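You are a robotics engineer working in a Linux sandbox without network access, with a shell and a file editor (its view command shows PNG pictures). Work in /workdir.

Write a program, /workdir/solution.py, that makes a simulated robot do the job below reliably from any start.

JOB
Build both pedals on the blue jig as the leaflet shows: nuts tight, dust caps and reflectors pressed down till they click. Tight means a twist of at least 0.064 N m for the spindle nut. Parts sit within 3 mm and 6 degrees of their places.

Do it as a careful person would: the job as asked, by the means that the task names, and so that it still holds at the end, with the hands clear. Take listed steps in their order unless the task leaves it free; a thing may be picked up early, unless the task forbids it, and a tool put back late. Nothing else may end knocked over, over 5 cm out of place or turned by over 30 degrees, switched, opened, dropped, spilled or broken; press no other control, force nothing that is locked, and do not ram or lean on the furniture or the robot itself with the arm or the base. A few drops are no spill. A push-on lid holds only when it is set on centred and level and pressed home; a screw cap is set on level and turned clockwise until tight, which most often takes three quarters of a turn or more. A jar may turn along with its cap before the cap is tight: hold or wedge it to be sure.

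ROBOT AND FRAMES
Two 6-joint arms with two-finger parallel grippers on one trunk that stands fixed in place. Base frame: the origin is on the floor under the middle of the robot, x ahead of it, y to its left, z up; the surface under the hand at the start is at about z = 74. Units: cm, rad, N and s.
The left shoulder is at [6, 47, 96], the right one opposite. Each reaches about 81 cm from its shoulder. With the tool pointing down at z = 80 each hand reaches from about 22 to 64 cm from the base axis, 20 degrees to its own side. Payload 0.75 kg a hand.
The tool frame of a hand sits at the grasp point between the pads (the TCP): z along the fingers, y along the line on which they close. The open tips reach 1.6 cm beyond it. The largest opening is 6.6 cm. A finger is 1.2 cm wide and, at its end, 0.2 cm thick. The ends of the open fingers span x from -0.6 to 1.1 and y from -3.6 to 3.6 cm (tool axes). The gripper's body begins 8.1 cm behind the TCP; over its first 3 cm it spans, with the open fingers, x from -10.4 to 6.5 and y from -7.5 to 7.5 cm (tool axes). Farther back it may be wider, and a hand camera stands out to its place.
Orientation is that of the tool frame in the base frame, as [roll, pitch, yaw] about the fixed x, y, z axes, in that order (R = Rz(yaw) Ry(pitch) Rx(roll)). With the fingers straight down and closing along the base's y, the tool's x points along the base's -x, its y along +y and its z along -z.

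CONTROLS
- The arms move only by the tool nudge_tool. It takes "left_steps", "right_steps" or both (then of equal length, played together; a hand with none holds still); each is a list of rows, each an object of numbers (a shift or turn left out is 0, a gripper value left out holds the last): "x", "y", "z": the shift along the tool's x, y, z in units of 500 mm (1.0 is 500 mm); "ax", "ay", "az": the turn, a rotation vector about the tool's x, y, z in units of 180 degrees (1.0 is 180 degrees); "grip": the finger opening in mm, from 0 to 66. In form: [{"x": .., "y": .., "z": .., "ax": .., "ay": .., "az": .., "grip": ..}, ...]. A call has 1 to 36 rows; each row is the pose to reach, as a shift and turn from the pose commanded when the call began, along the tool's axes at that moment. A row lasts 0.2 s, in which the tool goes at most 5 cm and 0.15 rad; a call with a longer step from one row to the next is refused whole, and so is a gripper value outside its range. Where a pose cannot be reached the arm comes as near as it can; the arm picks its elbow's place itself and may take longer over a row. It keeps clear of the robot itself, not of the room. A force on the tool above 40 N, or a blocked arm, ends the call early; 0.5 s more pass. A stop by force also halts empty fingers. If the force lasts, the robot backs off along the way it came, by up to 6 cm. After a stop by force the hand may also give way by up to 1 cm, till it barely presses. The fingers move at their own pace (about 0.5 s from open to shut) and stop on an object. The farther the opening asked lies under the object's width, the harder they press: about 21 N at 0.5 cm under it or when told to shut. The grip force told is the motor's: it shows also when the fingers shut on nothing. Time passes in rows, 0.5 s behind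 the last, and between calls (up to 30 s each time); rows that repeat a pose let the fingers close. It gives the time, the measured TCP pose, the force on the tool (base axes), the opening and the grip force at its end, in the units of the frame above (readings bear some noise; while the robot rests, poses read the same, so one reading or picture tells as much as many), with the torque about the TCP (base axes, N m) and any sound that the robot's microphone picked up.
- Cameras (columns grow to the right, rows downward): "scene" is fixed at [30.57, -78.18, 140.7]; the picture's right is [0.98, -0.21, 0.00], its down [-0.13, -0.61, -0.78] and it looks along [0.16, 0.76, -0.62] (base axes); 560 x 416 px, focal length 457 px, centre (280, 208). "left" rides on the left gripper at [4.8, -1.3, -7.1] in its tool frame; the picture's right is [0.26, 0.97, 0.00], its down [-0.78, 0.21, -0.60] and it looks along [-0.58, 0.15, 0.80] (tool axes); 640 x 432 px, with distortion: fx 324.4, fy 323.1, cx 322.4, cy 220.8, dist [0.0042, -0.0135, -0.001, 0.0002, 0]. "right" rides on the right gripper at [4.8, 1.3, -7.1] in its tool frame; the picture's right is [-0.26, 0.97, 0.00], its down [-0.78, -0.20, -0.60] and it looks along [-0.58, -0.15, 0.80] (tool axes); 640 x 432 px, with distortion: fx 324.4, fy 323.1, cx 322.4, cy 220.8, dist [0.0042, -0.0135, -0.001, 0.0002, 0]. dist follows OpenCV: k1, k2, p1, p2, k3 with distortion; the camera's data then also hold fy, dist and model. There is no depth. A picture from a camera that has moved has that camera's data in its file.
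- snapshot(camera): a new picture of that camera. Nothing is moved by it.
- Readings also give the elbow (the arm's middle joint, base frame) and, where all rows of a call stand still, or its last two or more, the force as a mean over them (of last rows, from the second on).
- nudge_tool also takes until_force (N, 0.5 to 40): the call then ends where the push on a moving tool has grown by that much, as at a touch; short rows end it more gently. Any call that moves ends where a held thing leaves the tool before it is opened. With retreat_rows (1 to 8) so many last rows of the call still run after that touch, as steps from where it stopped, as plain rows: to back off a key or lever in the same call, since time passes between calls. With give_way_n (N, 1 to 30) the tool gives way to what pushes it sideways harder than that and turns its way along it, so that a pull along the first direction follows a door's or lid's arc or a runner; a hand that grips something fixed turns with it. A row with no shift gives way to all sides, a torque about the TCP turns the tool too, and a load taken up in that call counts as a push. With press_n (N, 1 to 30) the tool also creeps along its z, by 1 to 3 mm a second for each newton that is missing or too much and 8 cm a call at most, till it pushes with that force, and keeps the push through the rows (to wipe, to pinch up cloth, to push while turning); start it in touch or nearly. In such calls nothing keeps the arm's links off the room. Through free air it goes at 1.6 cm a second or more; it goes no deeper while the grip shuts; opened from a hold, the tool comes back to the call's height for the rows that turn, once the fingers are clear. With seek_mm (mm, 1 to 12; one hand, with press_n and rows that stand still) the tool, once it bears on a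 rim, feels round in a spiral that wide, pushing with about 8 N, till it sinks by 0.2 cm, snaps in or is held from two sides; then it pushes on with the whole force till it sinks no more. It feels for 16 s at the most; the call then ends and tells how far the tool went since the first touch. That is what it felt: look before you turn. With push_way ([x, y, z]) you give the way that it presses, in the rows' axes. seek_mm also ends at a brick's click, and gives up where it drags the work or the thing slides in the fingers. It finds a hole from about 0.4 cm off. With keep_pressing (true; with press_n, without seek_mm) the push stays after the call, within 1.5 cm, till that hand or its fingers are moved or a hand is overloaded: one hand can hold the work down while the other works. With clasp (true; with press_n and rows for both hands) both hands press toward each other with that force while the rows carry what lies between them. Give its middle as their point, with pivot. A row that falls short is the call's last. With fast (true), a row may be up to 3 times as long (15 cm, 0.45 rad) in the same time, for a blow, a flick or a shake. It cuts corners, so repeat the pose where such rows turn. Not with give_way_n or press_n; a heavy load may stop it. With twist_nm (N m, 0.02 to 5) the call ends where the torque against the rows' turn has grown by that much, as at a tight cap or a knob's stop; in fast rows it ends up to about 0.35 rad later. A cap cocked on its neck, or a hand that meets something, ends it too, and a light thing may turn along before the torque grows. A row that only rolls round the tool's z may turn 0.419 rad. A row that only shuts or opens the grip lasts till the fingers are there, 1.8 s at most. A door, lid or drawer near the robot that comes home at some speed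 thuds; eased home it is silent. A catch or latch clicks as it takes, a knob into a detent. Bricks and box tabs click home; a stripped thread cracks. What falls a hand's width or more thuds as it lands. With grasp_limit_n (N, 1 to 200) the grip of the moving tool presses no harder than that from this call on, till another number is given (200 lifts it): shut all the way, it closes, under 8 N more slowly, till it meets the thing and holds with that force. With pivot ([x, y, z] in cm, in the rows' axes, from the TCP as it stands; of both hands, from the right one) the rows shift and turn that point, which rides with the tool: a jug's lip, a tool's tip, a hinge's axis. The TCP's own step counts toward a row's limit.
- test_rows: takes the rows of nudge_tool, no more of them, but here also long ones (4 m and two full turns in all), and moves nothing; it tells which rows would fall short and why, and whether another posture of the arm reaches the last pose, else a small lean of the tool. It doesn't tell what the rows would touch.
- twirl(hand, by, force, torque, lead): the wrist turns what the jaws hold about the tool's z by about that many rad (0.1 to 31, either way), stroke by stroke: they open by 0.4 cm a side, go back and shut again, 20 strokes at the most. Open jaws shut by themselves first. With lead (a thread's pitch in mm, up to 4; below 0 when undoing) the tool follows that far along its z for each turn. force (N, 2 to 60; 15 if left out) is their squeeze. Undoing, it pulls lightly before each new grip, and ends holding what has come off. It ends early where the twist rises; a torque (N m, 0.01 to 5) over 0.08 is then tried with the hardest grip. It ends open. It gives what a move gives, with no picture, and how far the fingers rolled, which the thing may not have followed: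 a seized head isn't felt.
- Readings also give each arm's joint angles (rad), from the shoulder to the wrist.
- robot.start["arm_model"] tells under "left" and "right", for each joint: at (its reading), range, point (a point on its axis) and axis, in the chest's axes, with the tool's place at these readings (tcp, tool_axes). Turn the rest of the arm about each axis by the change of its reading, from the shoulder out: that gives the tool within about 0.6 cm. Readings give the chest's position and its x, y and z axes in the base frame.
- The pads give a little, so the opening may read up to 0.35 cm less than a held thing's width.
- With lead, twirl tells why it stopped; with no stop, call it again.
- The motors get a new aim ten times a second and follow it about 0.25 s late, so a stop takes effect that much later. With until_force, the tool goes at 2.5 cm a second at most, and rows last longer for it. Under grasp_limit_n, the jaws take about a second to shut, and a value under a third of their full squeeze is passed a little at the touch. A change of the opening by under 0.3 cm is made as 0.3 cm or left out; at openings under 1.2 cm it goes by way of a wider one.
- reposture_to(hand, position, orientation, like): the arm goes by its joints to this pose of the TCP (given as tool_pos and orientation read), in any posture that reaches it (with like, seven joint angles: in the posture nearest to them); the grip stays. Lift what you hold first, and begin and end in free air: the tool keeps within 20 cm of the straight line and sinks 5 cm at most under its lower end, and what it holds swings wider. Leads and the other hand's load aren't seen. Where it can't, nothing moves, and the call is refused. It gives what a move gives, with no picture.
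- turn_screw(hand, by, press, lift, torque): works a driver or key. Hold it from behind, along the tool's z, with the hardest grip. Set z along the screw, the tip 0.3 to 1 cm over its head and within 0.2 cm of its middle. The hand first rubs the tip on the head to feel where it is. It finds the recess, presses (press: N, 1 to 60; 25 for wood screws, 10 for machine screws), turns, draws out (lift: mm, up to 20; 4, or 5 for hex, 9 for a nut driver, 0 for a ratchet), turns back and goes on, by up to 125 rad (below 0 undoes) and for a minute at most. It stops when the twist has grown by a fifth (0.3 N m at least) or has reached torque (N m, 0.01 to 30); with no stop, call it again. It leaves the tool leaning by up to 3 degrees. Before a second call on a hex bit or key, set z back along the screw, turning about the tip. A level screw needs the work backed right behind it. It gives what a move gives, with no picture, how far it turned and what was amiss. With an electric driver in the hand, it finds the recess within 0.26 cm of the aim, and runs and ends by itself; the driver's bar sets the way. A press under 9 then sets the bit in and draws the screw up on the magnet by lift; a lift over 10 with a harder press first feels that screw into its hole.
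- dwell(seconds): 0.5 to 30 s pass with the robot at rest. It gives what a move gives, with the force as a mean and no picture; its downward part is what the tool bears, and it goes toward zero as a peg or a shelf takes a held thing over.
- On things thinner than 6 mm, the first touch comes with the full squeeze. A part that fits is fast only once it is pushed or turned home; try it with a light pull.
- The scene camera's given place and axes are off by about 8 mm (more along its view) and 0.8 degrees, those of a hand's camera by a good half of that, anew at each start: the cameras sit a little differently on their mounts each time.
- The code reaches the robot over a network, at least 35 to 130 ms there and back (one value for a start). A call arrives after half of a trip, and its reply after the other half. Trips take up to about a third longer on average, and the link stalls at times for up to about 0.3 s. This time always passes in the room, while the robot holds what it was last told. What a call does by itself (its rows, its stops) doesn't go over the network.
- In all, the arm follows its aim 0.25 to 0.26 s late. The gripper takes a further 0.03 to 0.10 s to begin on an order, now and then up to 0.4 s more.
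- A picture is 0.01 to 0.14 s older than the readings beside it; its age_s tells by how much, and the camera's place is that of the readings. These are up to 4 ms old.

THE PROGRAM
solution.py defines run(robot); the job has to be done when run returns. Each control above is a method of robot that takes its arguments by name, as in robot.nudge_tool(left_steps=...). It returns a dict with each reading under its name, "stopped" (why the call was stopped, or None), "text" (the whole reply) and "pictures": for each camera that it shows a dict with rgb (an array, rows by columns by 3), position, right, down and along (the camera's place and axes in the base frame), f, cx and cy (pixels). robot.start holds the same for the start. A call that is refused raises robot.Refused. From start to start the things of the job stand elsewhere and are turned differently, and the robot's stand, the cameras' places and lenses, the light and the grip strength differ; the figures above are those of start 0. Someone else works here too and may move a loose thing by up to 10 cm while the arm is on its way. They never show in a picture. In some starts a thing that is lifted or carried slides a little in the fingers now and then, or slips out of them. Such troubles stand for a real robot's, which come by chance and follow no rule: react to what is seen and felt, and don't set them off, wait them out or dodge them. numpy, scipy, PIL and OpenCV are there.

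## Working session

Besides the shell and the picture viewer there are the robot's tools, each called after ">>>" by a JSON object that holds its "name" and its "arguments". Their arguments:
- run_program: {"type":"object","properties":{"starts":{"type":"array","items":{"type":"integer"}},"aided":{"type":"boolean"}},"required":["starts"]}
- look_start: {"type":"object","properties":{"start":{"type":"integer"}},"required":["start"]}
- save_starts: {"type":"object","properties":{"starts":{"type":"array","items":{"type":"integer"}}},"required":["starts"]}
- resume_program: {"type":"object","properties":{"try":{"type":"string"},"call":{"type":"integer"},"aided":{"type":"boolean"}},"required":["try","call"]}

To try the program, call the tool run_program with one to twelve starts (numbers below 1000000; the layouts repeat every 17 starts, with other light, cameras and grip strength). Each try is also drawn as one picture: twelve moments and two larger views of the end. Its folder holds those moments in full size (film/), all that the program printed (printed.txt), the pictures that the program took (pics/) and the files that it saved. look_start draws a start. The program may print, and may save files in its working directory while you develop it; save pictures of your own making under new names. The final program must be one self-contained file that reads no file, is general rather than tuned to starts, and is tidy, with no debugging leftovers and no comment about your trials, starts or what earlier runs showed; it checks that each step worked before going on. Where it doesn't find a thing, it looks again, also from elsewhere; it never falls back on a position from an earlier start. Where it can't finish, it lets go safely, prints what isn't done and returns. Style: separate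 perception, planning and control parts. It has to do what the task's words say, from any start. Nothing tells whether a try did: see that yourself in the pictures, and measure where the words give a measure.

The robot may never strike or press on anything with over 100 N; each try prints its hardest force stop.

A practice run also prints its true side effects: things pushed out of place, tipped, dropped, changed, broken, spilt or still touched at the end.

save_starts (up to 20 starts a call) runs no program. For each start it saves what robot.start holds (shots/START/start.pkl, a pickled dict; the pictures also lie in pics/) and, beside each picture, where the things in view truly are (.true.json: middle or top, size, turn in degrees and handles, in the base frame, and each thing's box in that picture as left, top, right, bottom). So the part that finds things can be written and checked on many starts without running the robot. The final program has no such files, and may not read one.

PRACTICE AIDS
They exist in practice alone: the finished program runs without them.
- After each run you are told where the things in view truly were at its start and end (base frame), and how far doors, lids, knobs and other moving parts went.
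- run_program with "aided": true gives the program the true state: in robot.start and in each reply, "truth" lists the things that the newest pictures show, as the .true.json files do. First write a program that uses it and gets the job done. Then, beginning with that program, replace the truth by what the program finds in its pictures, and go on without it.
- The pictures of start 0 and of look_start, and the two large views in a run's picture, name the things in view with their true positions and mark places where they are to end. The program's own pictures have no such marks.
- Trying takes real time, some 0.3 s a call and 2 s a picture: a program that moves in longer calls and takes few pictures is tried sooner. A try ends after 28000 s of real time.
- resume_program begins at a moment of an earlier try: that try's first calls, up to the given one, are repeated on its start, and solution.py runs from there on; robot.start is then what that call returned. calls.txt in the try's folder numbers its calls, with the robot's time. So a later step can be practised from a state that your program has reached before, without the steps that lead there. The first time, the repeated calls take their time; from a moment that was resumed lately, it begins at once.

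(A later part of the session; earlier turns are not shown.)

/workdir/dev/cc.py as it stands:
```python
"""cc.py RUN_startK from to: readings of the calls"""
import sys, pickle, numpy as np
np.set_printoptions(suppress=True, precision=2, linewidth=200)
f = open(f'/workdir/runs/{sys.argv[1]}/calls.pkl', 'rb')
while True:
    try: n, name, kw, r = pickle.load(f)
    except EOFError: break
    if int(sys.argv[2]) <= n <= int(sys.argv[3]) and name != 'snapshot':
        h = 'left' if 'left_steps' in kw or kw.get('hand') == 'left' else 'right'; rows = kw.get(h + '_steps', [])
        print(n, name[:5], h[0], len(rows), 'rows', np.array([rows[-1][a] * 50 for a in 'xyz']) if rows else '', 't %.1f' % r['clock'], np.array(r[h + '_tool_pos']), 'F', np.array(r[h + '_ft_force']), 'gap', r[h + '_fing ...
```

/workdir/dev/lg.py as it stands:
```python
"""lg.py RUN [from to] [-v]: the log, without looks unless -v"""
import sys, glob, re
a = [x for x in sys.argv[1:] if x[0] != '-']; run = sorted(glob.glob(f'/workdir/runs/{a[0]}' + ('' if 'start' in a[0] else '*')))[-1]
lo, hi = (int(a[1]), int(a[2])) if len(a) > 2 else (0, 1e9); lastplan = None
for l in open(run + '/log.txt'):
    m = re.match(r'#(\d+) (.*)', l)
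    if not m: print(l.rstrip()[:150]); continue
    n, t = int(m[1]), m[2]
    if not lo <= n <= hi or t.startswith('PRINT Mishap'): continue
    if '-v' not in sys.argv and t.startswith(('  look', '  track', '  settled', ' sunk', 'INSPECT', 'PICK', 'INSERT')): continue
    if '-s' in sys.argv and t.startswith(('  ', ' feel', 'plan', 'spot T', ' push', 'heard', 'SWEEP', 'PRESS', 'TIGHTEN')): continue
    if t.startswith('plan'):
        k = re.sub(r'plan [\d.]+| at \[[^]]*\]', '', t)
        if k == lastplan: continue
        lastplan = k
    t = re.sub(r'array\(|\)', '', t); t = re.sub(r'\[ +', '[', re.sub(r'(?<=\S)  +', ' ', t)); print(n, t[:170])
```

>>> {"name": "run_program", "arguments": {"starts": [122,123,124,125,126,127,128,129,130,131]}}

```text
start 122: the program ran to its end; ended at 1289 s after 825 calls; force stops 0; side effects: none; picture: runs/044_start122/film.png
truly, at the start (base frame, cm): pedal spindle middle [67.4, 22.5, 81.7], turned -70.0 degrees; dust seal middle [53.1, 17.3, 76.4], turned -70.0 degrees; inner bearing middle [51.1, 22.8, 76.5], turned -70.0 degrees; pedal body middle [63.3, 0.9, 78.4], turned -170.0 degrees; outer bearing middle [49.1, 28.3, 76.5], turned -70.0 degrees; spindle washer middle [47.2, 33.7, 76.4], turned -70.0 degrees; pedal spindle middle [58.8, -20.4, 81.7], turned -87.0 degrees; dust seal middle [43.6, -21.1, 76.4], turned -87.0 degrees; inner bearing middle [43.9, -26.9, 76.5], turned -87.0 degrees; pedal body middle [45.6, -48.9, 78.4], turned 145.0 degrees; outer bearing middle [44.2, -32.7, 76.5], turned -87.0 degrees; spindle washer middle [44.5, -38.5, 76.4], turned -87.0 degrees; spindle nut middle [59.8, 19.8, 76.6], turned -70.0 degrees; dust cap middle [38.8, 36.1, 75.0], turned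 31.0 degrees; pedal reflector middle [55.9, 30.9, 78.5], turned -70.0 degrees; pedal reflector middle [53.9, 36.3, 78.5], turned -70.0 degrees
truly, at the end (base frame, cm): pedal spindle middle [54.0, 2.8, 81.5], turned -94.0 degrees; pedal body middle [54.0, 2.7, 82.2], turned 158.0 degrees; outer bearing middle [54.0, 2.7, 86.4], turned 93.0 degrees; spindle washer middle [54.0, 2.7, 86.7], turned 77.0 degrees; pedal spindle middle [54.0, -10.8, 81.5], turned 89.0 degrees; pedal body middle [53.9, -10.7, 82.2], turned -99.0 degrees; outer bearing middle [54.0, -10.8, 86.4], turned 42.0 degrees; spindle washer middle [54.0, -10.8, 86.7], turned -141.0 degrees; spindle nut middle [54.0, 2.8, 87.2], turned -112.0 degrees; dust cap middle [38.8, 36.1, 75.0], turned 31.0 degrees; pedal reflector middle [55.6, 31.0, 78.5], turned -71.0 degrees; pedal reflector middle [53.7, 36.5, 78.5], turned -71.0 degrees; spindle nut middle [48.4, -21.3, 76.0], turned -102.0 degrees; dust cap middle [40.8, -6.7, 75.0], turned -48.0 degrees; pedal reflector middle [51.5, -32.5, 78.5], turned -87.0 degrees; pedal reflector middle [51.7, -38.3, 78.5], turned -87.0 degrees
Not done: the right pedal's nut, the left pedal's cap, the right pedal's cap, the left ped

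start 123: the program ran to its end; ended at 1939 s after 1338 calls; force stops 0; side effects: none; picture: runs/044_start123/film.png
truly, at the start (base frame, cm): pedal spindle middle [57.6, 22.6, 81.7], turned -105.0 degrees; dust seal middle [43.0, 26.5, 76.4], turned -105.0 degrees; inner bearing middle [44.5, 32.1, 76.5], turned -105.0 degrees; pedal body middle [67.6, 4.1, 78.4], turned 121.0 degrees; outer bearing middle [45.9, 37.7, 76.5], turned -105.0 degrees; spindle washer middle [47.4, 43.3, 76.4], turned -105.0 degrees; pedal spindle middle [64.0, -19.2, 81.7], turned -101.0 degrees; dust seal middle [49.0, -16.4, 76.4], turned -101.0 degrees; inner bearing middle [48.0, -22.1, 76.5], turned -101.0 degrees; pedal body middle [64.2, -34.1, 79.8], turned 47.0 degrees; spindle nut middle [49.9, 24.7, 76.6], turned -105.0 degrees; dust cap middle [38.5, 13.1, 75.0], turned 104.0 degrees; pedal reflector middle [53.0, 36.1, 78.5], turned -105.0 degrees; pedal reflector middle [54.5, 41.7, 78.5], turned -105.0 degrees; spindle nut middle [56.1, -17.7, 76.6], turned -101.0 degrees; dust cap middle [38.1, -36.5, 75.0], turned 82.0 degrees
truly, at the end (base frame, cm): pedal body middle [54.1, 7.8, 82.2], turned 88.0 degrees; pedal body middle [54.0, -5.8, 82.2], turned 88.0 degrees; dust cap middle [54.1, 7.8, 87.3], turned -119.0 degrees; pedal reflector middle [53.9, 3.5, 83.3], turned -92.0 degrees; pedal reflector middle [54.2, 12.1, 83.3], turned -92.0 degrees; dust cap middle [54.0, -5.8, 87.3], turned 43.0 degrees; pedal reflector middle [54.1, -1.5, 83.4], turned 88.0 degrees; pedal reflector middle [53.9, -10.1, 83.3], turned 88.0 degrees; pedal parts board middle [52.9, 33.0, 76.2], turned -104.0 degrees
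Both pedals are built.

start 124: the program ran to its end; ended at 2163 s after 1526 calls; force stops 0; side effects: none; picture: runs/044_start124/film.png
truly, at the start (base frame, cm): pedal spindle middle [65.3, 20.9, 81.7], turned -91.0 degrees; dust seal middle [50.1, 21.1, 76.4], turned -91.0 degrees; inner bearing middle [50.1, 26.9, 76.5], turned -91.0 degrees; pedal body middle [66.8, 38.7, 79.8], turned 150.0 degrees; outer bearing middle [50.2, 32.7, 76.5], turned -91.0 degrees; spindle washer middle [50.2, 38.5, 76.4], turned -91.0 degrees; pedal spindle middle [50.1, -15.8, 81.7], turned -96.0 degrees; dust seal middle [35.0, -14.2, 76.4], turned -96.0 degrees; inner bearing middle [34.4, -20.0, 76.5], turned -96.0 degrees; pedal body middle [38.5, -42.7, 75.1], turned -179.0 degrees; outer bearing middle [33.8, -25.7, 76.5], turned -96.0 degrees; spindle washer middle [33.2, -31.5, 76.4], turned -96.0 degrees; spindle nut middle [57.3, 21.0, 76.6], turned -91.0 degrees; dust cap middle [40.3, 27.4, 75.0], turned -63.0 degrees; pedal reflector middle [57.4, 32.8, 78.5], turned -91.0 degrees; pedal reflector middle [57.4, 38.6, 78.5], turned -91.0 degrees
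truly, at the end (base frame, cm): pedal body middle [54.1, 7.8, 82.2], turned 90.0 degrees; pedal body middle [54.1, -5.9, 82.2], turned 89.0 degrees; dust cap middle [54.0, 7.7, 87.3], turned 170.0 degrees; pedal reflector middle [54.1, 3.5, 83.3], turned -90.0 degrees; pedal reflector middle [54.0, 12.1, 83.4], turned -90.0 degrees; dust cap middle [54.1, -5.9, 87.3], turned -122.0 degrees; pedal reflector middle [54.1, -1.6, 83.4], turned -91.0 degrees
Both pedals are built.

start 125: the program ran to its end; ended at 1708 s after 1153 calls; force stops 8, the hardest at 48 N; side effects: none; picture: runs/044_start125/film.png
truly, at the start (base frame, cm): pedal spindle middle [50.3, 19.9, 81.7], turned -97.0 degrees; dust seal middle [35.2, 21.7, 76.4], turned -97.0 degrees; inner bearing middle [36.0, 27.5, 76.5], turned -97.0 degrees; pedal body middle [69.4, 21.3, 78.4], turned 95.0 degrees; outer bearing middle [36.7, 33.2, 76.5], turned -97.0 degrees; spindle washer middle [37.4, 39.0, 76.4], turned -97.0 degrees; pedal spindle middle [52.2, -17.3, 81.7], turned -72.0 degrees; dust seal middle [37.7, -21.9, 76.4], turned -72.0 degrees; inner bearing middle [39.5, -27.5, 76.5], turned -72.0 degrees; pedal body middle [56.8, -23.3, 79.8], turned 32.0 degrees; outer bearing middle [41.2, -33.0, 76.5], turned -72.0 degrees; spindle washer middle [43.0, -38.5, 76.4], turned -72.0 degrees; spindle nut middle [42.4, 20.8, 76.6], turned -97.0 degrees; dust cap middle [45.4, 3.5, 75.0], turned -179.0 degrees; pedal reflector middle [43.8, 32.5, 78.5], turned -97.0 degrees; pedal reflector middle [44.5, 38.3, 78.5], turned -97.0 degrees
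truly, at the end (base frame, cm): pedal body middle [54.0, 7.7, 82.2], turned -120.0 degrees; pedal body middle [54.0, -5.8, 82.2], turned -73.0 degrees; outer bearing middle [54.0, -5.8, 86.4], turned -121.0 degrees; spindle washer middle [54.0, -5.8, 86.7], turned -22.0 degrees; dust cap middle [54.0, 7.7, 87.3], turned 114.0 degrees; pedal reflector middle [43.8, 32.5, 78.5], turned -97.0 degrees; pedal reflector middle [44.5, 38.3, 78.5], turned -97.0 degrees; spindle nut middle [54.0, -5.8, 87.2], turned 33.0 degrees; dust cap middle [51.5, -10.6, 75.4], turned 53.0 degrees; pedal reflector middle [48.2, -31.0, 78.5], turned -72.0 degrees; pedal reflector middle [49.9, -36.5, 78.5], turned -72.0 degrees; pedal parts board middle [44.2, 29.5, 76.2], turned -97.0 degrees; pedal parts board middle [48.0, -27.9, 76.2], turned -72.0 degrees
Not done: the right pedal's cap, the left pedal's reflector, the left pedal's reflector, t

start 126: the program ran to its end; ended at 2055 s after 1462 calls; force stops 0; side effects: none; picture: runs/044_start126/film.png
truly, at the start (base frame, cm): pedal spindle middle [63.8, 16.9, 81.7], turned -97.0 degrees; dust seal middle [48.7, 18.7, 76.4], turned -97.0 degrees; inner bearing middle [49.4, 24.5, 76.5], turned -97.0 degrees; pedal body middle [50.5, 46.3, 78.4], turned -74.0 degrees; outer bearing middle [50.1, 30.3, 76.5], turned -97.0 degrees; spindle washer middle [50.8, 36.0, 76.4], turned -97.0 degrees; pedal spindle middle [65.9, -14.3, 81.7], turned -91.0 degrees; dust seal middle [50.7, -14.1, 76.4], turned -91.0 degrees; inner bearing middle [50.6, -19.9, 76.5], turned -91.0 degrees; pedal body middle [55.3, -40.2, 78.4], turned 56.0 degrees; outer bearing middle [50.5, -25.7, 76.5], turned -91.0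 degrees; spindle washer middle [50.5, -31.5, 76.4], turned -91.0 degrees; spindle nut middle [55.9, 17.9, 76.6], turned -97.0 degrees; dust cap middle [40.9, 16.4, 75.0], turned -35.0 degrees; pedal reflector middle [57.3, 29.6, 78.5], turned -97.0 degrees; pedal reflector middle [58.0, 35.4, 78.5], turned -97.0 degrees
truly, at the end (base frame, cm): pedal body middle [54.0, 7.7, 82.2], turned 91.0 degrees; pedal body middle [54.0, -5.9, 82.2], turned -90.0 degrees; dust cap middle [54.0, 7.7, 87.3], turned 29.0 degrees; pedal reflector middle [53.9, 12.0, 83.3], turned -89.0 degrees; pedal reflector middle [54.1, 3.4, 83.4], turned -89.0 degrees; dust cap middle [54.0, -5.9, 87.3], turned 78.0 degrees; pedal reflector middle [54.0, -1.6, 83.3], turned -90.0 degrees
Both pedals are built.

start 127: the program ran to its end; ended at 2213 s after 1589 calls; force stops 2, the hardest at 41 N; side effects: none; picture: runs/044_start127/film.png
truly, at the start (base frame, cm): pedal spindle middle [50.4, 10.6, 81.7], turned -89.0 degrees; dust seal middle [35.2, 10.5, 76.4], turned -89.0 degrees; inner bearing middle [35.2, 16.3, 76.5], turned -89.0 degrees; pedal body middle [46.0, 31.8, 79.8], turned 174.0 degrees; outer bearing middle [35.1, 22.1, 76.5], turned -89.0 degrees; spindle washer middle [35.1, 27.9, 76.4], turned -89.0 degrees; pedal spindle middle [55.4, -26.5, 81.7], turned -96.0 degrees; dust seal middle [40.3, -24.9, 76.4], turned -96.0 degrees; inner bearing middle [39.7, -30.7, 76.5], turned -96.0 degrees; pedal body middle [56.0, -53.3, 78.4], turned 166.0 degrees; outer bearing middle [39.0, -36.4, 76.5], turned -96.0 degrees; spindle washer middle [38.4, -42.2, 76.4], turned -96.0 degrees; spindle nut middle [42.4, 10.5, 76.6], turned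 -89.0 degrees; dust cap middle [45.4, -1.0, 75.0], turned -67.0 degrees; pedal reflector middle [42.3, 22.3, 78.5], turned -89.0 degrees; pedal reflector middle [42.3, 28.1, 78.5], turned -89.0 degrees
truly, at the end (base frame, cm): pedal body middle [54.0, -2.1, 82.2], turned -92.0 degrees; pedal spindle middle [54.0, -15.8, 81.5], turned -93.0 degrees; dust seal middle [54.0, -15.8, 77.6], turned 118.0 degrees; pedal body middle [54.1, -15.7, 82.2], turned -91.0 degrees; dust cap middle [54.0, -2.1, 87.3], turned 117.0 degrees; pedal reflector middle [53.9, -6.4, 83.3], turned -92.0 degrees; pedal reflector middle [54.1, 2.1, 83.5], turned -92.0 degrees; dust cap middle [54.1, -15.7, 87.3], turned 97.0 degrees; pedal reflector middle [54.1, -11.4, 83.3], turned -91.0 degrees; pedal reflector middle [54.0, -20.0, 83.3], turned -91.0 degrees; pedal parts board middle [47.3, -34.5, 76.2], turned -96.0 degrees
Both pedals are built.

start 128: the program ran to its end; ended at 1983 s after 1403 calls; force stops 1, the hardest at 40 N; side effects: none; picture: runs/044_start128/film.png
truly, at the start (base frame, cm): pedal spindle middle [62.6, 19.7, 81.7], turned -79.0 degrees; dust seal middle [47.7, 16.8, 76.4], turned -79.0 degrees; inner bearing middle [46.6, 22.5, 76.5], turned -79.0 degrees; pedal body middle [71.0, 23.5, 78.4], turned -94.0 degrees; outer bearing middle [45.5, 28.2, 76.5], turned -79.0 degrees; spindle washer middle [44.4, 33.9, 76.4], turned -79.0 degrees; pedal spindle middle [61.8, -21.0, 81.7], turned -95.0 degrees; dust seal middle [46.7, -19.7, 76.4], turned -95.0 degrees; inner bearing middle [46.2, -25.5, 76.5], turned -95.0 degrees; pedal body middle [63.4, -8.4, 78.4], turned -120.0 degrees; outer bearing middle [45.7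, -31.3, 76.5], turned -95.0 degrees; spindle washer middle [45.2, -37.1, 76.4], turned -95.0 degrees; spindle nut middle [54.7, 18.2, 76.6], turned -79.0 degrees; dust cap middle [50.4, 11.3, 75.4], turned 107.0 degrees; pedal reflector middle [52.5, 29.7, 78.5], turned -79.0 degrees; pedal reflector middle [51.4, 35.4, 78.5], turned -79.0 degrees
truly, at the end (base frame, cm): pedal body middle [54.0, 7.8, 82.2], turned -91.0 degrees; pedal body middle [54.1, -5.9, 82.2], turned 89.0 degrees; dust cap middle [54.0, 7.8, 87.3], turned -3.0 degrees; pedal reflector middle [53.9, 3.5, 83.4], turned -91.0 degrees; pedal reflector middle [54.1, 12.1, 83.3], turned -91.0 degrees; dust cap middle [54.1, -5.9, 87.3], turned -36.0 degrees; pedal reflector middle [54.0, -10.2, 83.3], turned -91.0 degrees; pedal reflector middle [54.1, -1.6, 83.3], turned -91.0 degrees; pedal parts board middle [53.8, -29.1, 76.2], turned -95.0 degrees; pedal parts board middle [53.6, 27.2, 76.2], turned -80.0 degrees
Both pedals are built.

start 129: the program ran to its end; ended at 2026 s after 1423 calls; force stops 0; side effects: none; picture: runs/044_start129/film.png
truly, at the start (base frame, cm): pedal spindle middle [54.5, 17.4, 81.7], turned -88.0 degrees; dust seal middle [39.3, 16.9, 76.4], turned -88.0 degrees; inner bearing middle [39.1, 22.7, 76.5], turned -88.0 degrees; pedal body middle [49.5, 12.4, 76.8], turned -176.0 degrees; outer bearing middle [38.9, 28.5, 76.5], turned -88.0 degrees; spindle washer middle [38.7, 34.2, 76.4], turned -88.0 degrees; pedal spindle middle [62.7, -25.7, 81.7], turned -78.0 degrees; dust seal middle [47.9, -29.0, 76.4], turned -78.0 degrees; inner bearing middle [49.1, -34.7, 76.5], turned -78.0 degrees; pedal body middle [67.6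, -41.8, 79.8], turned -131.0 degrees; spindle nut middle [46.5, 17.1, 76.6], turned -88.0 degrees; dust cap middle [69.6, 30.8, 75.0], turned -156.0 degrees; pedal reflector middle [46.1, 28.9, 78.5], turned -88.0 degrees; pedal reflector middle [45.8, 34.7, 78.5], turned -88.0 degrees; spindle nut middle [54.9, -27.5, 76.6], turned -78.0 degrees; dust cap middle [38.2, -34.4, 75.0], turned -98.0 degrees
truly, at the end (base frame, cm): pedal body middle [54.1, 2.8, 82.2], turned 16.0 degrees; pedal reflector middle [53.5, 24.7, 78.5], turned -105.0 degrees; pedal reflector middle [47.5, 48.2, 74.2], turned -77.0 degrees; pedal parts board middle [57.6, -35.9, 76.2], turned -78.0 degrees
Not done: the left pedal's reflector, the left pedal's reflector, the right pedal's reflec

start 130: the program ran to its end; ended at 2026 s after 1415 calls; force stops 0; side effects: none; picture: runs/044_start130/film.png
truly, at the start (base frame, cm): pedal spindle middle [67.7, 23.3, 81.7], turned -86.0 degrees; dust seal middle [52.5, 22.2, 76.4], turned -86.0 degrees; inner bearing middle [52.1, 28.0, 76.5], turned -86.0 degrees; pedal body middle [40.2, 18.9, 78.4], turned 113.0 degrees; outer bearing middle [51.6, 33.7, 76.5], turned -86.0 degrees; spindle washer middle [51.2, 39.5, 76.4], turned -86.0 degrees; pedal spindle middle [60.4, -14.6, 81.7], turned -95.0 degrees; dust seal middle [45.3, -13.3, 76.4], turned -95.0 degrees; inner bearing middle [44.8, -19.1, 76.5], turned -95.0 degrees; pedal body middle [37.9, -25.2, 78.4], turned 59.0 degrees; outer bearing middle [44.3, -24.9, 76.5], turned -95.0 degrees; spindle nut middle [59.7, 22.7, 76.6], turned -86.0 degrees; dust cap middle [57.2, 48.7, 75.0], turned 86.0 degrees; pedal reflector middle [58.8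, 34.5, 78.5], turned -86.0 degrees; pedal reflector middle [58.3, 40.3, 78.5], turned -86.0 degrees; spindle nut middle [52.5, -13.9, 76.6], turned -95.0 degrees
truly, at the end (base frame, cm): pedal body middle [54.0, 12.8, 82.2], turned -87.0 degrees; pedal body middle [54.0, -0.8, 82.2], turned -88.0 degrees; dust cap middle [54.0, 12.8, 87.3], turned 100.0 degrees; pedal reflector middle [53.8, 17.1, 83.3], turned -88.0 degrees; dust cap middle [54.0, -0.8, 87.3], turned 45.0 degrees; pedal reflector middle [53.9, 3.5, 83.4], turned -88.0 degrees
Both pedals are built.

start 131: the program ran to its end; ended at 1764 s after 1233 calls; force stops 0; side effects: none; picture: runs/044_start131/film.png
truly, at the start (base frame, cm): pedal spindle middle [66.4, 22.1, 81.7], turned -94.0 degrees; dust seal middle [51.3, 23.1, 76.4], turned -94.0 degrees; inner bearing middle [51.6, 28.9, 76.5], turned -94.0 degrees; pedal body middle [66.9, 9.4, 78.4], turned 60.0 degrees; outer bearing middle [52.0, 34.7, 76.5], turned -94.0 degrees; spindle washer middle [52.4, 40.5, 76.4], turned -94.0 degrees; pedal spindle middle [60.9, -20.7, 81.7], turned -103.0 degrees; dust seal middle [46.0, -17.4, 76.4], turned -103.0 degrees; inner bearing middle [44.8, -23.1, 76.5], turned -103.0 degrees; pedal body middle [43.5, -41.8, 78.4], turned 11.0 degrees; outer bearing middle [43.5, -28.7, 76.5], turned -103.0 degrees; spindle washer middle [42.2, -34.4, 76.4], turned -103.0 degrees; spindle nut middle [58.4, 22.6, 76.6], turned -94.0 degrees; dust cap middle [48.5, 13.1, 75.0], turned 47.0 degrees; pedal reflector middle [59.2, 34.4, 78.5], turned -94.0 degrees; pedal reflector middle [59.6, 40.2, 78.5], turned -94.0 degrees
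truly, at the end (base frame, cm): pedal body middle [54.0, 7.8, 82.2], turned -97.0 degrees; pedal body middle [54.0, -5.7, 82.2], turned 65.0 degrees; dust cap middle [54.0, 7.8, 87.3], turned 16.0 degrees; pedal reflector middle [57.4, 40.9, 78.5], turned -92.0 degrees; pedal reflector middle [63.5, 43.5, 75.6], turned -134.0 degrees; dust cap middle [54.0, -5.7, 87.3], turned 78.0 degrees; pedal reflector middle [50.5, -30.5, 78.5], turned -103.0 degrees; pedal reflector middle [49.2, -36.1, 78.5], turned -103.0 degrees; pedal parts board middle [58.2, 37.9, 76.2], turned -92.0 degrees; pedal parts board middle [51.9, -27.7, 76.2], turned -103.0 degrees
Not done: the left pedal's reflector, the left pedal's reflector, the right pedal's reflec
```

```bash
cd /workdir; for s in 122 123 124 125 126 127 128 129 130 131; do echo "== $s"; grep -E "MISHAP|STOP|END|Traceback|reach" runs/044_start$s/log.txt | cut -c1-130; done
```

```text
== 122
#86 STOP stopped in row 18 (right hand): the held thing left the tool; the commanded pose is now the measured one
#87 MISHAP the spindle has left the fingers
#97 MISHAP the spindle is no longer there
#813 MISHAP the nut is no longer there
#815 MISHAP no grasp takes the nut to its place
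#817 MISHAP no grasp takes the nut to its place
#819 MISHAP no grasp takes the nut to its place
#822 MISHAP no grasp takes the nut to its place
#824 MISHAP no grasp takes the nut to its place
#824 END t=1256 cpu=287
== 123
#1337 END t=1934 cpu=317
== 124
#1433 STOP stopped in row 21 (right hand): the held thing left the tool; the commanded pose is now the measured one
#1434 MISHAP the reflector has left the fingers
#1445 MISHAP no grasp takes the reflector to its place
#1525 END t=2157 cpu=326
== 125
#35 STOP stopped in row 4 (right hand): the force on the tool passed its limit at 45 N (the readings are from after the stop); the
#36 MISHAP the right arm was stopped
#47 STOP stopped in row 1 (right hand): the force on the tool passed its limit at 47 N (the readings are from after the stop); the
#48 MISHAP the right arm was stopped
#58 STOP stopped in row 1 (right hand): the force on the tool passed its limit at 46 N (the readings are from after the stop); the
#59 MISHAP the right arm was stopped
#69 STOP stopped in row 1 (right hand): the force on the tool passed its limit at 48 N (the readings are from after the stop); the
#70 MISHAP the right arm was stopped
#80 STOP stopped in row 1 (right hand): the force on the tool passed its limit at 40 N (the readings are from after the stop); the
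#81 MISHAP the right arm was stopped
#90 STOP stopped in row 1 (right hand): the force on the tool passed its limit at 40 N (the readings are from after the stop); the
#91 MISHAP the right arm was stopped
#1138 STOP stopped in row 1 (right hand): the force on the tool passed its limit at 41 N (the readings are from after the stop); t
#1139 MISHAP the right arm was stopped
#1150 STOP stopped in row 1 (right hand): the force on the tool passed its limit at 40 N (the readings are from after the stop); t
#1151 MISHAP the right arm was stopped
#1152 END t=1704 cpu=316
== 126
#1461 END t=2050 cpu=323
== 127
#301 STOP stopped in row 6 (left hand): the held thing left the tool; the commanded pose is now the measured one
#302 MISHAP the body has left the fingers
#302 MISHAP neither hand gets there
#304 MISHAP neither hand gets there
#306 MISHAP neither hand gets there
#886 STOP stopped in row 2 (right hand): the force on the tool passed its limit at 40 N (the readings are from after the stop); th
#887 MISHAP the right arm was stopped
#1431 STOP stopped in row 10 (left hand): the force on the tool passed its limit at 41 N (the readings are from after the stop); t
#1588 END t=2208 cpu=312
== 128
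#998 STOP stopped in row 1 (left hand): the force on the tool passed its limit at 40 N (the readings are from after the stop); the
#1000 MISHAP the fingers missed the cap
#1235 MISHAP the reflector does not go in
#1402 END t=1978 cpu=338
== 129
#30 MISHAP the body is no longer there
#45 MISHAP the body is no longer there
#66 MISHAP the fingers missed the body
#1247 STOP stopped in row 15 (left hand): the held thing left the tool; the commanded pose is now the measured one
#1248 MISHAP the reflector has left the fingers
#1391 MISHAP the reflector does not go in
#1408 MISHAP the reflector is no longer there
#1409 MISHAP neither hand gets there
#1421 MISHAP the reflector is no longer there
#1422 END t=2023 cpu=335
== 130
#1414 END t=2021 cpu=313
== 131
#1223 STOP stopped in row 8 (left hand): the held thing left the tool; the commanded pose is now the measured one
#1224 MISHAP the reflector has left the fingers
#1224 MISHAP neither hand gets there
#1226 MISHAP no grasp takes the reflector to its place
#1226 MISHAP neither hand gets there
#1228 MISHAP no grasp takes the reflector to its place
#1228 MISHAP neither hand gets there
#1230 MISHAP no grasp takes the reflector to its place
#1230 MISHAP neither hand gets there
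#1232 MISHAP no grasp takes the reflector to its place
#1232 END t=1757 cpu=273
```

```bash
cd /workdir; python dev/lg.py 044_start122 75 125 | head -50; echo ...; python dev/lg.py 044_start122 790 830 -v | head -60
```

```text
79   grip 0 gap 1.06 N 26.6 Fz 0.8 tz 0.05
81 plan 0.3 right final pt [0. 0. 4.2] skew 0 way 0 az 73 lean 35 at [59.4 -19.4 83. ] -> az 71 lean 35 at [54.4 -10. 80.5]
86 STOP stopped in row 18 (right hand: the held thing left the tool; the commanded pose is now the measured one
87 MISHAP the spindle has left the fingers
87 == BUILD the right pedal's spindle t=134 cpu=34
91 FIND spindle lost [54.6 -9.8 84.1] tilt 2 yaw 1
93 spot False spindle lost [54.6 -9.8 84.1] tilt 2 yaw 1 ['spind 0.45/67']
95 spot True spindle free [47. -16.7 77.2] tilt 74 yaw -141 ['spind 0.55/94']
95 plan 0.8 right final pt [0. 0. 4.2] skew 0 way 0 az 65 lean -39 at [47.6 -15.4 76.9] -> az 11 lean 35 at [54.3 -10.1 80.5]
97 spot False spindle lost [47. -16.7 77.2] tilt 74 yaw -141 ['spind 0.49/232']
97 MISHAP the spindle is no longer there
97 == BUILD the right pedal's spindle t=153 cpu=42
97 FIND spindle lost [47. -16.7 77.2] tilt 74 yaw -141
99 spot False spindle lost [47. -16.7 77.2] tilt 74 yaw -141 ['spind 0.54/167']
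101 spot True spindle free [46.7 -16.4 76.2] tilt 79 yaw -163 ['spind 0.67/171']
101 plan 2.2 right final pt [0. 0. 4.2] skew 0 way 0 az 71 lean -30 at [47.1 -14.8 75.9] -> az 21 lean 49 at [54.5 -10.2 80.4]
104 spot True spindle free [46.8 -16.5 76.1] tilt 80 yaw -165 ['spind 0.72/242']
104 plan 2.1 right final pt [0. 0. 4.2] skew 0 way 0 az 73 lean -38 at [47.2 -15. 75.9] -> az 21 lean 42 at [54.4 -10.2 80.4]
114   grip 0 gap 1.06 N 26.3 Fz 1.8 tz 0.03
116 plan 0.6 right final pt [0. 0. 4.2] skew 0 way 0 az 71 lean -37 at [47.3 -15.1 78.1] -> az 22 lean 38 at [54.4 -10.2 80.6]
122  feel [-0.5 -1.16] h 2.13 up 0.00 F [-0.4 0. 1. ]
125  feel [0.82 1.4 ] h 0.88 up 0.00 F [-4.4 -3.9 9.6]
...
790   twist -0.010 gap 1.24 Fz 0.3 z 89.51
795   twist 0.062 gap 1.24 Fz 0.8 z 89.57
800   twist 0.078 gap 1.24 Fz 0.5 z 89.63
805   twist 0.084 gap 1.24 Fz 1.2 z 89.65
806  stroke tight from 12 n 35
807   grip 2.3 gap 2.34 N 0.1 Fz -0.2 tz 0.03
810   track body 0.83/380 body built [54.4 3.3 82.2] tilt 0 yaw -21
810   look left jig 0.85/603 tray 0.97/100 tray 0.94/73
810 == BUILD the right pedal's nut t=1182 cpu=203
810 plan 0.7 right final pt [0. 0. 0.3] skew 0 way 0 az 63 lean -33 at [51.3 -21.1 77.5] -> az 10 lean -33 at [53.7 -10.4 88.7]
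811 INSPECT right
813   look right jig 0.95/71 tray 0.98/164
813   track nut 0.38/56 nut free [51.6 -20.3 76.6] tilt 0 yaw 33
813 MISHAP the nut is no longer there
813 == BUILD the right pedal's nut t=1191 cpu=205
813 FIND nut lost [51.6 -20.3 76.6] tilt 0 yaw 33
815   look right jig 0.86/529 tray 0.95/230
815 spot True nut free [49.1 -20.9 76. ] tilt 90 yaw -12 ['nut 0.78/18']
815 MISHAP no grasp takes the nut to its place
815 == BUILD the right pedal's nut t=1193 cpu=236
815 FIND nut lost [49.1 -20.9 76. ] tilt 90 yaw -12
817   look right jig 0.81/421 tray 0.93/239
817 spot True nut free [49.1 -20.9 76.1] tilt 96 yaw 162 ['nut 0.87/20']
817 MISHAP no grasp takes the nut to its place
817 == BUILD the right pedal's nut t=1225 cpu=241
817 FIND nut lost [49.1 -20.9 76.1] tilt 96 yaw 162
819   look right jig 0.79/322 tray 0.92/235
819 spot True nut free [49.1 -20.9 76.1] tilt 96 yaw 153 ['nut 0.82/24']
819 MISHAP no grasp takes the nut to its place
819 == BUILD the right pedal's nut t=1232 cpu=247
819 FIND nut lost [49.1 -20.9 76.1] tilt 96 yaw 153
822   look right jig 0.89/282 tray 0.94/284
822 spot True nut free [49.1 -20.9 76. ] tilt 90 yaw -52 ['nut 0.84/30']
822 MISHAP no grasp takes the nut to its place
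822 == BUILD the right pedal's nut t=1248 cpu=253
822 FIND nut lost [49.1 -20.9 76. ] tilt 90 yaw -52
824   look right jig 0.90/77 tray 0.94/270
824 spot True nut free [49.2 -21. 76. ] tilt 90 yaw -178 ['nut 0.84/23']
824 MISHAP no grasp takes the nut to its place
824 END t=1256 cpu=287
825 PRINT Not done: the right pedal's nut, the left pedal's cap, the right pedal's cap, the left pedal's reflector, the left pedal's reflector, the right pedal's reflector, t
```

```bash
cd /workdir; python dev/lg.py 044_start125 20 62 -v | head -60; echo ...; python dev/lg.py 044_start125 1125 1155 -v | head -50
```

```text
27 spot True body free [69. 21.1 78.3] tilt 0 yaw 95 ['leafl 0.88/22']
27 spot True cap free [45. 3.2 75. ] tilt 0 yaw 0 ['leafl 0.88/22']
27 spot True body free [56.3 -23.6 79.7] tilt 0 yaw 32 ['body 0.88/274']
27 spot True cap free [51. -10.7 75.3] tilt 151 yaw -169 ['cap 0.54/20']
27 jig [53.56 0.75 73.98] leaflet [79.29 -1.62 74. ]
27 == FORWARD the left pedal's body
27 == FORWARD the right pedal's body
27 == FORWARD the left pedal's cap
27 == FORWARD the right pedal's cap
27 plan 25.0 right REST pt [0. 0. 1.1] skew 0 way 0 az -5 lean -33 at [50.8 -10.8 75.7] -> az 140 lean 36 at [38.2 -9.2 75.5]
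27 INSPECT right
30   look right jig 0.97/272 tray 0.97/146
30 spot True cap free [51.1 -10.8 75.4] tilt 151 yaw -171 ['cap 0.76/88']
30 plan 25.0 right REST pt [0. 0. 1.1] skew 0 way 0 az -7 lean -33 at [50.9 -10.9 75.7] -> az 140 lean 36 at [38.2 -9.2 75.5]
30 PICK right
32   look right jig 0.95/253 tray 0.93/153
32   track cap 0.74/103 cap free [51.1 -10.8 75.4] tilt 151 yaw -171
34   look right jig 0.94/242 tray 0.88/132
34   track cap 0.68/119 cap free [51.1 -10.8 75.4] tilt 151 yaw -170
35 STOP stopped in row 4 (right hand: the force on the tool passed its limit at 45 N (the readings are from after the stop; the commanded pose is now the measured one
36 MISHAP the right arm was stopped
37 == FORWARD the right pedal's cap
37 plan 25.0 right REST pt [0. 0. 1.1] skew 0 way 0 az -6 lean -33 at [50.9 -10.9 75.7] -> az 140 lean 36 at [38.2 -9.2 75.5]
37 INSPECT right
39   look right jig 0.95/263 tray 0.98/155
39 spot True cap free [51.1 -10.8 75.4] tilt 151 yaw -170 ['cap 0.74/89']
39 PICK right
41   look right jig 0.94/252 tray 0.89/150
41   track cap 0.68/114 cap free [51.1 -10.8 75.4] tilt 151 yaw -170
43   look right jig 0.90/213 tray 0.91/128
43   track cap 0.61/122 cap free [51.1 -10.8 75.4] tilt 151 yaw -170
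47 STOP stopped in row 1 (right hand: the force on the tool passed its limit at 47 N (the readings are from after the stop; the commanded pose is now the measured one
48 MISHAP the right arm was stopped
49 == FORWARD the right pedal's cap
49 INSPECT right
51   look right jig 0.95/265 tray 0.97/150
51 spot True cap free [51.1 -10.8 75.4] tilt 151 yaw -170 ['cap 0.76/91']
51 PICK right
53   look right jig 0.95/248 tray 0.96/148
53   track cap 0.75/104 cap free [51.1 -10.8 75.4] tilt 151 yaw -170
55   look right jig 0.90/225 tray 0.87/130
55   track cap 0.67/121 cap free [51.1 -10.8 75.4] tilt 151 yaw -170
58 STOP stopped in row 1 (right hand: the force on the tool passed its limit at 46 N (the readings are from after the stop; the commanded pose is now the measured one
59 MISHAP the right arm was stopped
60 == FORWARD the right pedal's cap
60 INSPECT right
62   look right jig 0.95/259 tray 0.98/150
62 spot True cap free [51.1 -10.8 75.4] tilt 151 yaw -171 ['cap 0.77/90']
62 plan 24.7 right REST pt [0. 0. 1.1] skew 0 way 0 az -8 lean -32 at [50.9 -10.9 75.7] -> az 140 lean 36 at [38.2 -9.2 75.5]
62 PICK right
...
1125  push 3 True [-0.82 -1.17 0.49] F [0.8 -2.3 7.5] gap 0.0
1126 heard snap
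1126  push 16.0 True [-2.14 -1.13 -0.7 ] F [-0.7 0.1 7.7] gap 0.0
1127 == BUILD the right pedal's cap t=1656 cpu=300
1127 plan 25.7 right REST pt [0. 0. 1.1] skew 0 way 0 az 3 lean -36 at [51. -10.9 75.7] -> az 140 lean 36 at [38.2 -9.2 75.5]
1128 INSPECT right
1130   look right jig 0.94/974 tray 0.97/134
1130 spot True cap free [51.2 -10.8 75.4] tilt 151 yaw -172 ['cap 0.68/92']
1130 plan 25.7 right REST pt [0. 0. 1.1] skew 0 way 0 az 2 lean -36 at [51. -10.9 75.7] -> az 140 lean 36 at [38.2 -9.2 75.5]
1130 PICK right
1132   look right jig 0.90/934 tray 0.98/132
1132   track cap 0.69/110 cap free [51.2 -10.8 75.4] tilt 151 yaw -171
1134   look right jig 0.83/937 tray 0.81/23
1134   track cap 0.64/118 cap free [51.2 -10.8 75.4] tilt 152 yaw -171
1138 STOP stopped in row 1 (right hand: the force on the tool passed its limit at 41 N (the readings are from after the stop; the commanded pose is now the measured one
1139 MISHAP the right arm was stopped
1140 == BUILD the right pedal's cap t=1686 cpu=308
1140 plan 25.5 right REST pt [0. 0. 1.1] skew 0 way 0 az 3 lean -36 at [51. -10.9 75.7] -> az 140 lean 36 at [38.2 -9.2 75.5]
1140 INSPECT right
1142   look right jig 0.94/981 tray 0.97/136
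1142 spot True cap free [51.1 -10.8 75.4] tilt 152 yaw -171 ['cap 0.67/93']
1142 plan 25.4 right REST pt [0. 0. 1.1] skew 0 way 0 az 2 lean -36 at [51. -10.9 75.7] -> az 140 lean 36 at [38.2 -9.2 75.5]
1142 PICK right
1144   look right jig 0.90/924 tray 0.97/135
1144   track cap 0.66/111 cap free [51.1 -10.8 75.4] tilt 152 yaw -171
1146   look right jig 0.80/950 tray 0.84/24
1146   track cap 0.64/119 cap free [51.1 -10.8 75.4] tilt 152 yaw -171
1150 STOP stopped in row 1 (right hand: the force on the tool passed its limit at 40 N (the readings are from after the stop; the commanded pose is now the measured one
1151 MISHAP the right arm was stopped
1152 END t=1704 cpu=316
1153 PRINT Not done: the right pedal's cap, the left pedal's reflector, the left pedal's reflector, the right pedal's reflector, the right pedal's reflector.
```

```bash
cd /workdir; python dev/vs.py 044_start125 3 0.8 r30 r32 r34 r43 34 122/r813 r815 r104 r101; python dev/cc.py 044_start125 33 37
```

```text
33 nudge r 4 rows [-0.04  0.1   2.2 ] t 80.7 [49.76 -9.84 77.54] F [-2.3 -2.3  2.2] gap 4.0 0.0  
35 nudge r 4 rows [ 0.12 -0.03  1.64] t 83.2 [49.92 -9.61 77.45] F [ 2.8  2.8 -1.1] gap 3.82 0.0  stopped in row 4 (right hand): the force on the tool passed 
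36 repos r 0 rows  t 84.0 [49.71 -9.81 77.11] F [-1.2 -2.2  0. ] gap 3.59 0.1  
37 nudge r 3 rows [ 0.62 -0.01 -2.73] t 85.2 [ 48.55 -10.01  78.75] F [ 3.3  2.9 -3.1] gap 3.59 0.1  
```

View /workdir/tmp/a.png

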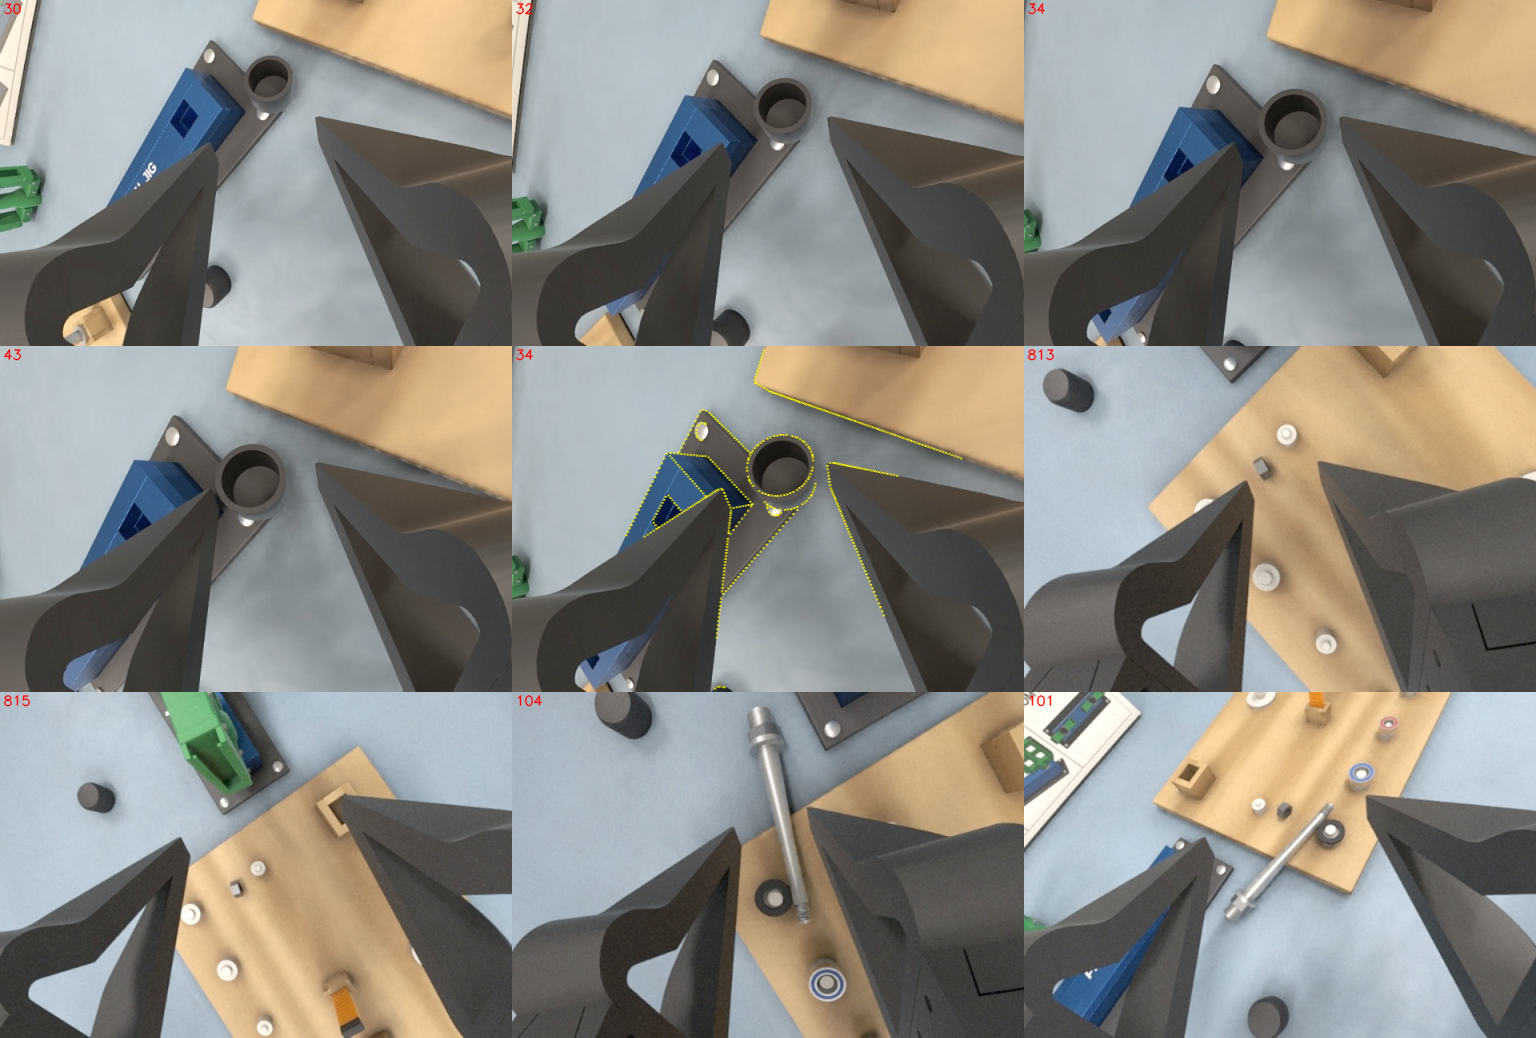

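```bash
cd /workdir; python dev/lg.py 044_start129 1236 1425 | grep -v "grip 0\|grip 2" | head -90; echo; python dev/lg.py 044_start131 1210 1235
```

```text
1246 plan 1.2 left final pt [0. 0. 5.7] skew 0 way 0 az 6 lean 41 at [45.3 34.7 84. ] -> az -24 lean 41 at [52.6 -1. 88.3]
1247 STOP stopped in row 15 (left hand: the held thing left the tool; the commanded pose is now the measured one
1247 heard thud
1248 MISHAP the reflector has left the fingers
1248 == BUILD the left pedal's reflector t=1757 cpu=277
1248 FIND reflector lost [54.6 7.3 95.2] tilt 1 yaw 79
1250 spot False reflector lost [54.6 7.3 95.2] tilt 1 yaw 79 ['tray 0.02/149']
1253 spot False reflector lost [54.6 7.3 95.2] tilt 1 yaw 79 ['tray 0.04/251']
1256 spot False reflector lost [54.6 7.3 95.2] tilt 1 yaw 79 ['tray 0.04/134']
1281 spot True reflector free [52.5 26.3 75.6] tilt 90 yaw 33 ['tray 0.94/385']
1282 SWEEP left
1292 swept by -38 body built [54.4 3. 82.2] tilt 0 yaw -83
1292 SWEEP left
1302 swept by -61 body built [54.4 3. 82.2] tilt 0 yaw -142
1303 SWEEP right
1311 swept by -44 body built [54.4 3. 82.2] tilt 0 yaw 174
1311 plan 6.3 left final pt [0. 0. 5.6] skew 0 way 0 az 27 lean -38 at [49.3 24.7 76.1] -> az -6 lean 52 at [49.6 3.5 88.3]
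1314 spot True reflector free [52.3 26.2 76.1] tilt 90 yaw 135 ['refle 0.94/120']
1314 plan 6.5 left final pt [0. 0. 5.6] skew 0 way 0 az 28 lean -38 at [49.1 24.6 76.7] -> az -6 lean 52 at [49.6 3.5 88.3]
1330 plan 3.7 left final pt [0. 0. 5.6] skew 0 way 0 az 27 lean -38 at [48.9 24.6 79.2] -> az -4 lean 51 at [49.5 3.5 88.4]
1336  feel [-2.04 -3.71] h 8.43 up -0.01 F [3.4 -5.7 -1.3]
1339  feel [1.09 -3.43] h 8.40 up -0.03 F [-1.1 0.1 6.8]
1342  feel [0.67 2.98] h 8.34 up 0.01 F [-1.3 -0.3 6.3]
1345  feel [-6.47 2.79] h 8.36 up 0.01 F [-0.9 1.1 5.2]
1348  feel [1.07 2.15] h 8.30 up 0.01 F [-2. 0.4 7.3]
1351  feel [1.48 -0.29] h 8.30 up 0.00 F [-3.6 4.2 5.7]
1354  feel [0.91 0.9 ] h 8.29 up -0.00 F [-4.7 4.6 6. ]
1357  feel [0.9 0.68] h 8.27 up 0.00 F [-0.8 0.5 5.4]
1360  feel [0.13 -0.34] h 8.25 up 0.00 F [-1.8 1.9 5.4]
1363  feel [-0.41 0.13] h 8.21 up -0.00 F [-1.9 0.1 5.5]
1366  feel [0.26 0.5 ] h 8.19 up -0.01 F [-1.7 1.7 6.9]
1369  feel [0.1 -0.97] h 8.19 up -0.01 F [-1.6 0.7 6.3]
1372  feel [-0.41 -0.31] h 8.19 up -0.00 F [-4.5 3.9 5.9]
1375  feel [-0.41 -0.46] h 8.15 up -0.01 F [-1.6 1.6 6.6]
1378  feel [-0.81 -0.42] h 8.14 up -0.00 F [-1.8 0.6 6.2]
1381  feel [-0.48 -1.39] h 8.13 up -0.00 F [-1.9 1. 6.8]
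1384  feel [-0.39 0.85] h 8.14 up -0.01 F [-3.9 3.3 5.1]
1387  feel [-0.5 -0.14] h 8.11 up 0.01 F [-3.7 3. 5.2]
1390  feel [0.02 -1.2 ] h 8.12 up -0.01 F [-3.2 1.6 5.8]
1391 MISHAP the reflector does not go in
1391 == BUILD the left pedal's reflector t=1970 cpu=324
1391 plan 25.2 left REST pt [0. 0. 5.6] skew 0 way 0 az -4 lean 78 at [49.4 3.8 93.9] -> az -97 lean -12 at [47.4 51.2 75.3]
1391 SET_DOWN left
1399 spot True reflector free [48.1 47.9 74.2] tilt 90 yaw -40 ['refle 0.95/78']
1399 plan 8.9 left final pt [0. 0. 5.6] skew 0 way 0 az 103 lean 38 at [48.8 44.9 74.8] -> az -7 lean -52 at [49.5 3.6 87.8]
1401 spot True reflector free [48.3 47.5 74.2] tilt 90 yaw -77 ['refle 0.61/103']
1401 plan 8.9 left final pt [0. 0. 5.6] skew 0 way 0 az 104 lean 38 at [49. 44.4 74.9] -> az -7 lean -52 at [49.5 3.6 87.8]
1408 MISHAP the reflector is no longer there
1409 == BUILD the left pedal's reflector t=1998 cpu=331
1409 FIND reflector lost [48.3 47.1 74.3] tilt 93 yaw 105
1409 MISHAP neither hand gets there
1411 spot True reflector free [48. 48.5 74.3] tilt 89 yaw 103 ['refle 0.94/87']
1411 plan 3.9 left final pt [0. 0. 5.6] skew 0 way 0 az -76 lean -37 at [47.2 52. 74.8] -> az -7 lean 52 at [49.6 3.6 88.3]
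1413 spot True reflector free [48.2 47.7 74.2] tilt 90 yaw -115 ['refle 0.93/105']
1413 plan 8.9 left final pt [0. 0. 5.6] skew 0 way 0 az 103 lean 38 at [48.9 44.7 74.8] -> az -7 lean -52 at [49.5 3.6 87.8]
1421 MISHAP the reflector is no longer there
1422 END t=2023 cpu=335
1423 PRINT Not done: the left pedal's reflector, the left pedal's reflector, the right pedal's reflector, the right pedal's reflector.

1220   grip 0 gap 0.4 N 31.7 Fz 0.2 tz -0.1
1222 plan 1.0 left final pt [0. 0. 5.7] skew 0 way 0 az 1 lean 36 at [58.8 39.6 84.2] -> az -10 lean 35 at [53.1 3.3 88.5]
1223 STOP stopped in row 8 (left hand: the held thing left the tool; the commanded pose is now the measured one
1223 heard thud
1224 MISHAP the reflector has left the fingers
1224 == BUILD the left pedal's reflector t=1734 cpu=257
1224 FIND reflector lost [59.6 37.6 94. ] tilt 1 yaw 90
1224 MISHAP neither hand gets there
1226 spot True reflector free [63.7 43.4 75.6] tilt 90 yaw -116 ['refle 0.89/86']
1226 MISHAP no grasp takes the reflector to its place
1226 == BUILD the left pedal's reflector t=1739 cpu=261
1226 FIND reflector lost [63.7 43.4 75.6] tilt 90 yaw -116
1226 MISHAP neither hand gets there
1228 spot True reflector free [63.5 43.4 75.6] tilt 90 yaw 47 ['refle 0.94/92']
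1228 MISHAP no grasp takes the reflector to its place
1228 == BUILD the left pedal's reflector t=1744 cpu=265
1228 FIND reflector lost [63.5 43.4 75.6] tilt 90 yaw 47
1228 MISHAP neither hand gets there
1230 spot True reflector free [63.6 43.4 75.6] tilt 91 yaw 47 ['refle 0.80/98']
1230 MISHAP no grasp takes the reflector to its place
1230 == BUILD the left pedal's reflector t=1750 cpu=269
1230 FIND reflector lost [63.6 43.4 75.6] tilt 91 yaw 47
1230 MISHAP neither hand gets there
1232 spot True reflector free [63.6 43.4 75.5] tilt 91 yaw 48 ['refle 0.91/81']
1232 MISHAP no grasp takes the reflector to its place
1232 END t=1757 cpu=273
1233 PRINT Not done: the left pedal's reflector, the left pedal's reflector, the right pedal's reflector, the right pedal's reflector.
```

```bash
cd /workdir; python dev/vs.py 044_start129 3 0.8 r1250 r1314 r1339 1354 r1399 1407 131/r1226 r1230 r1232
```

```text
(no output)
```

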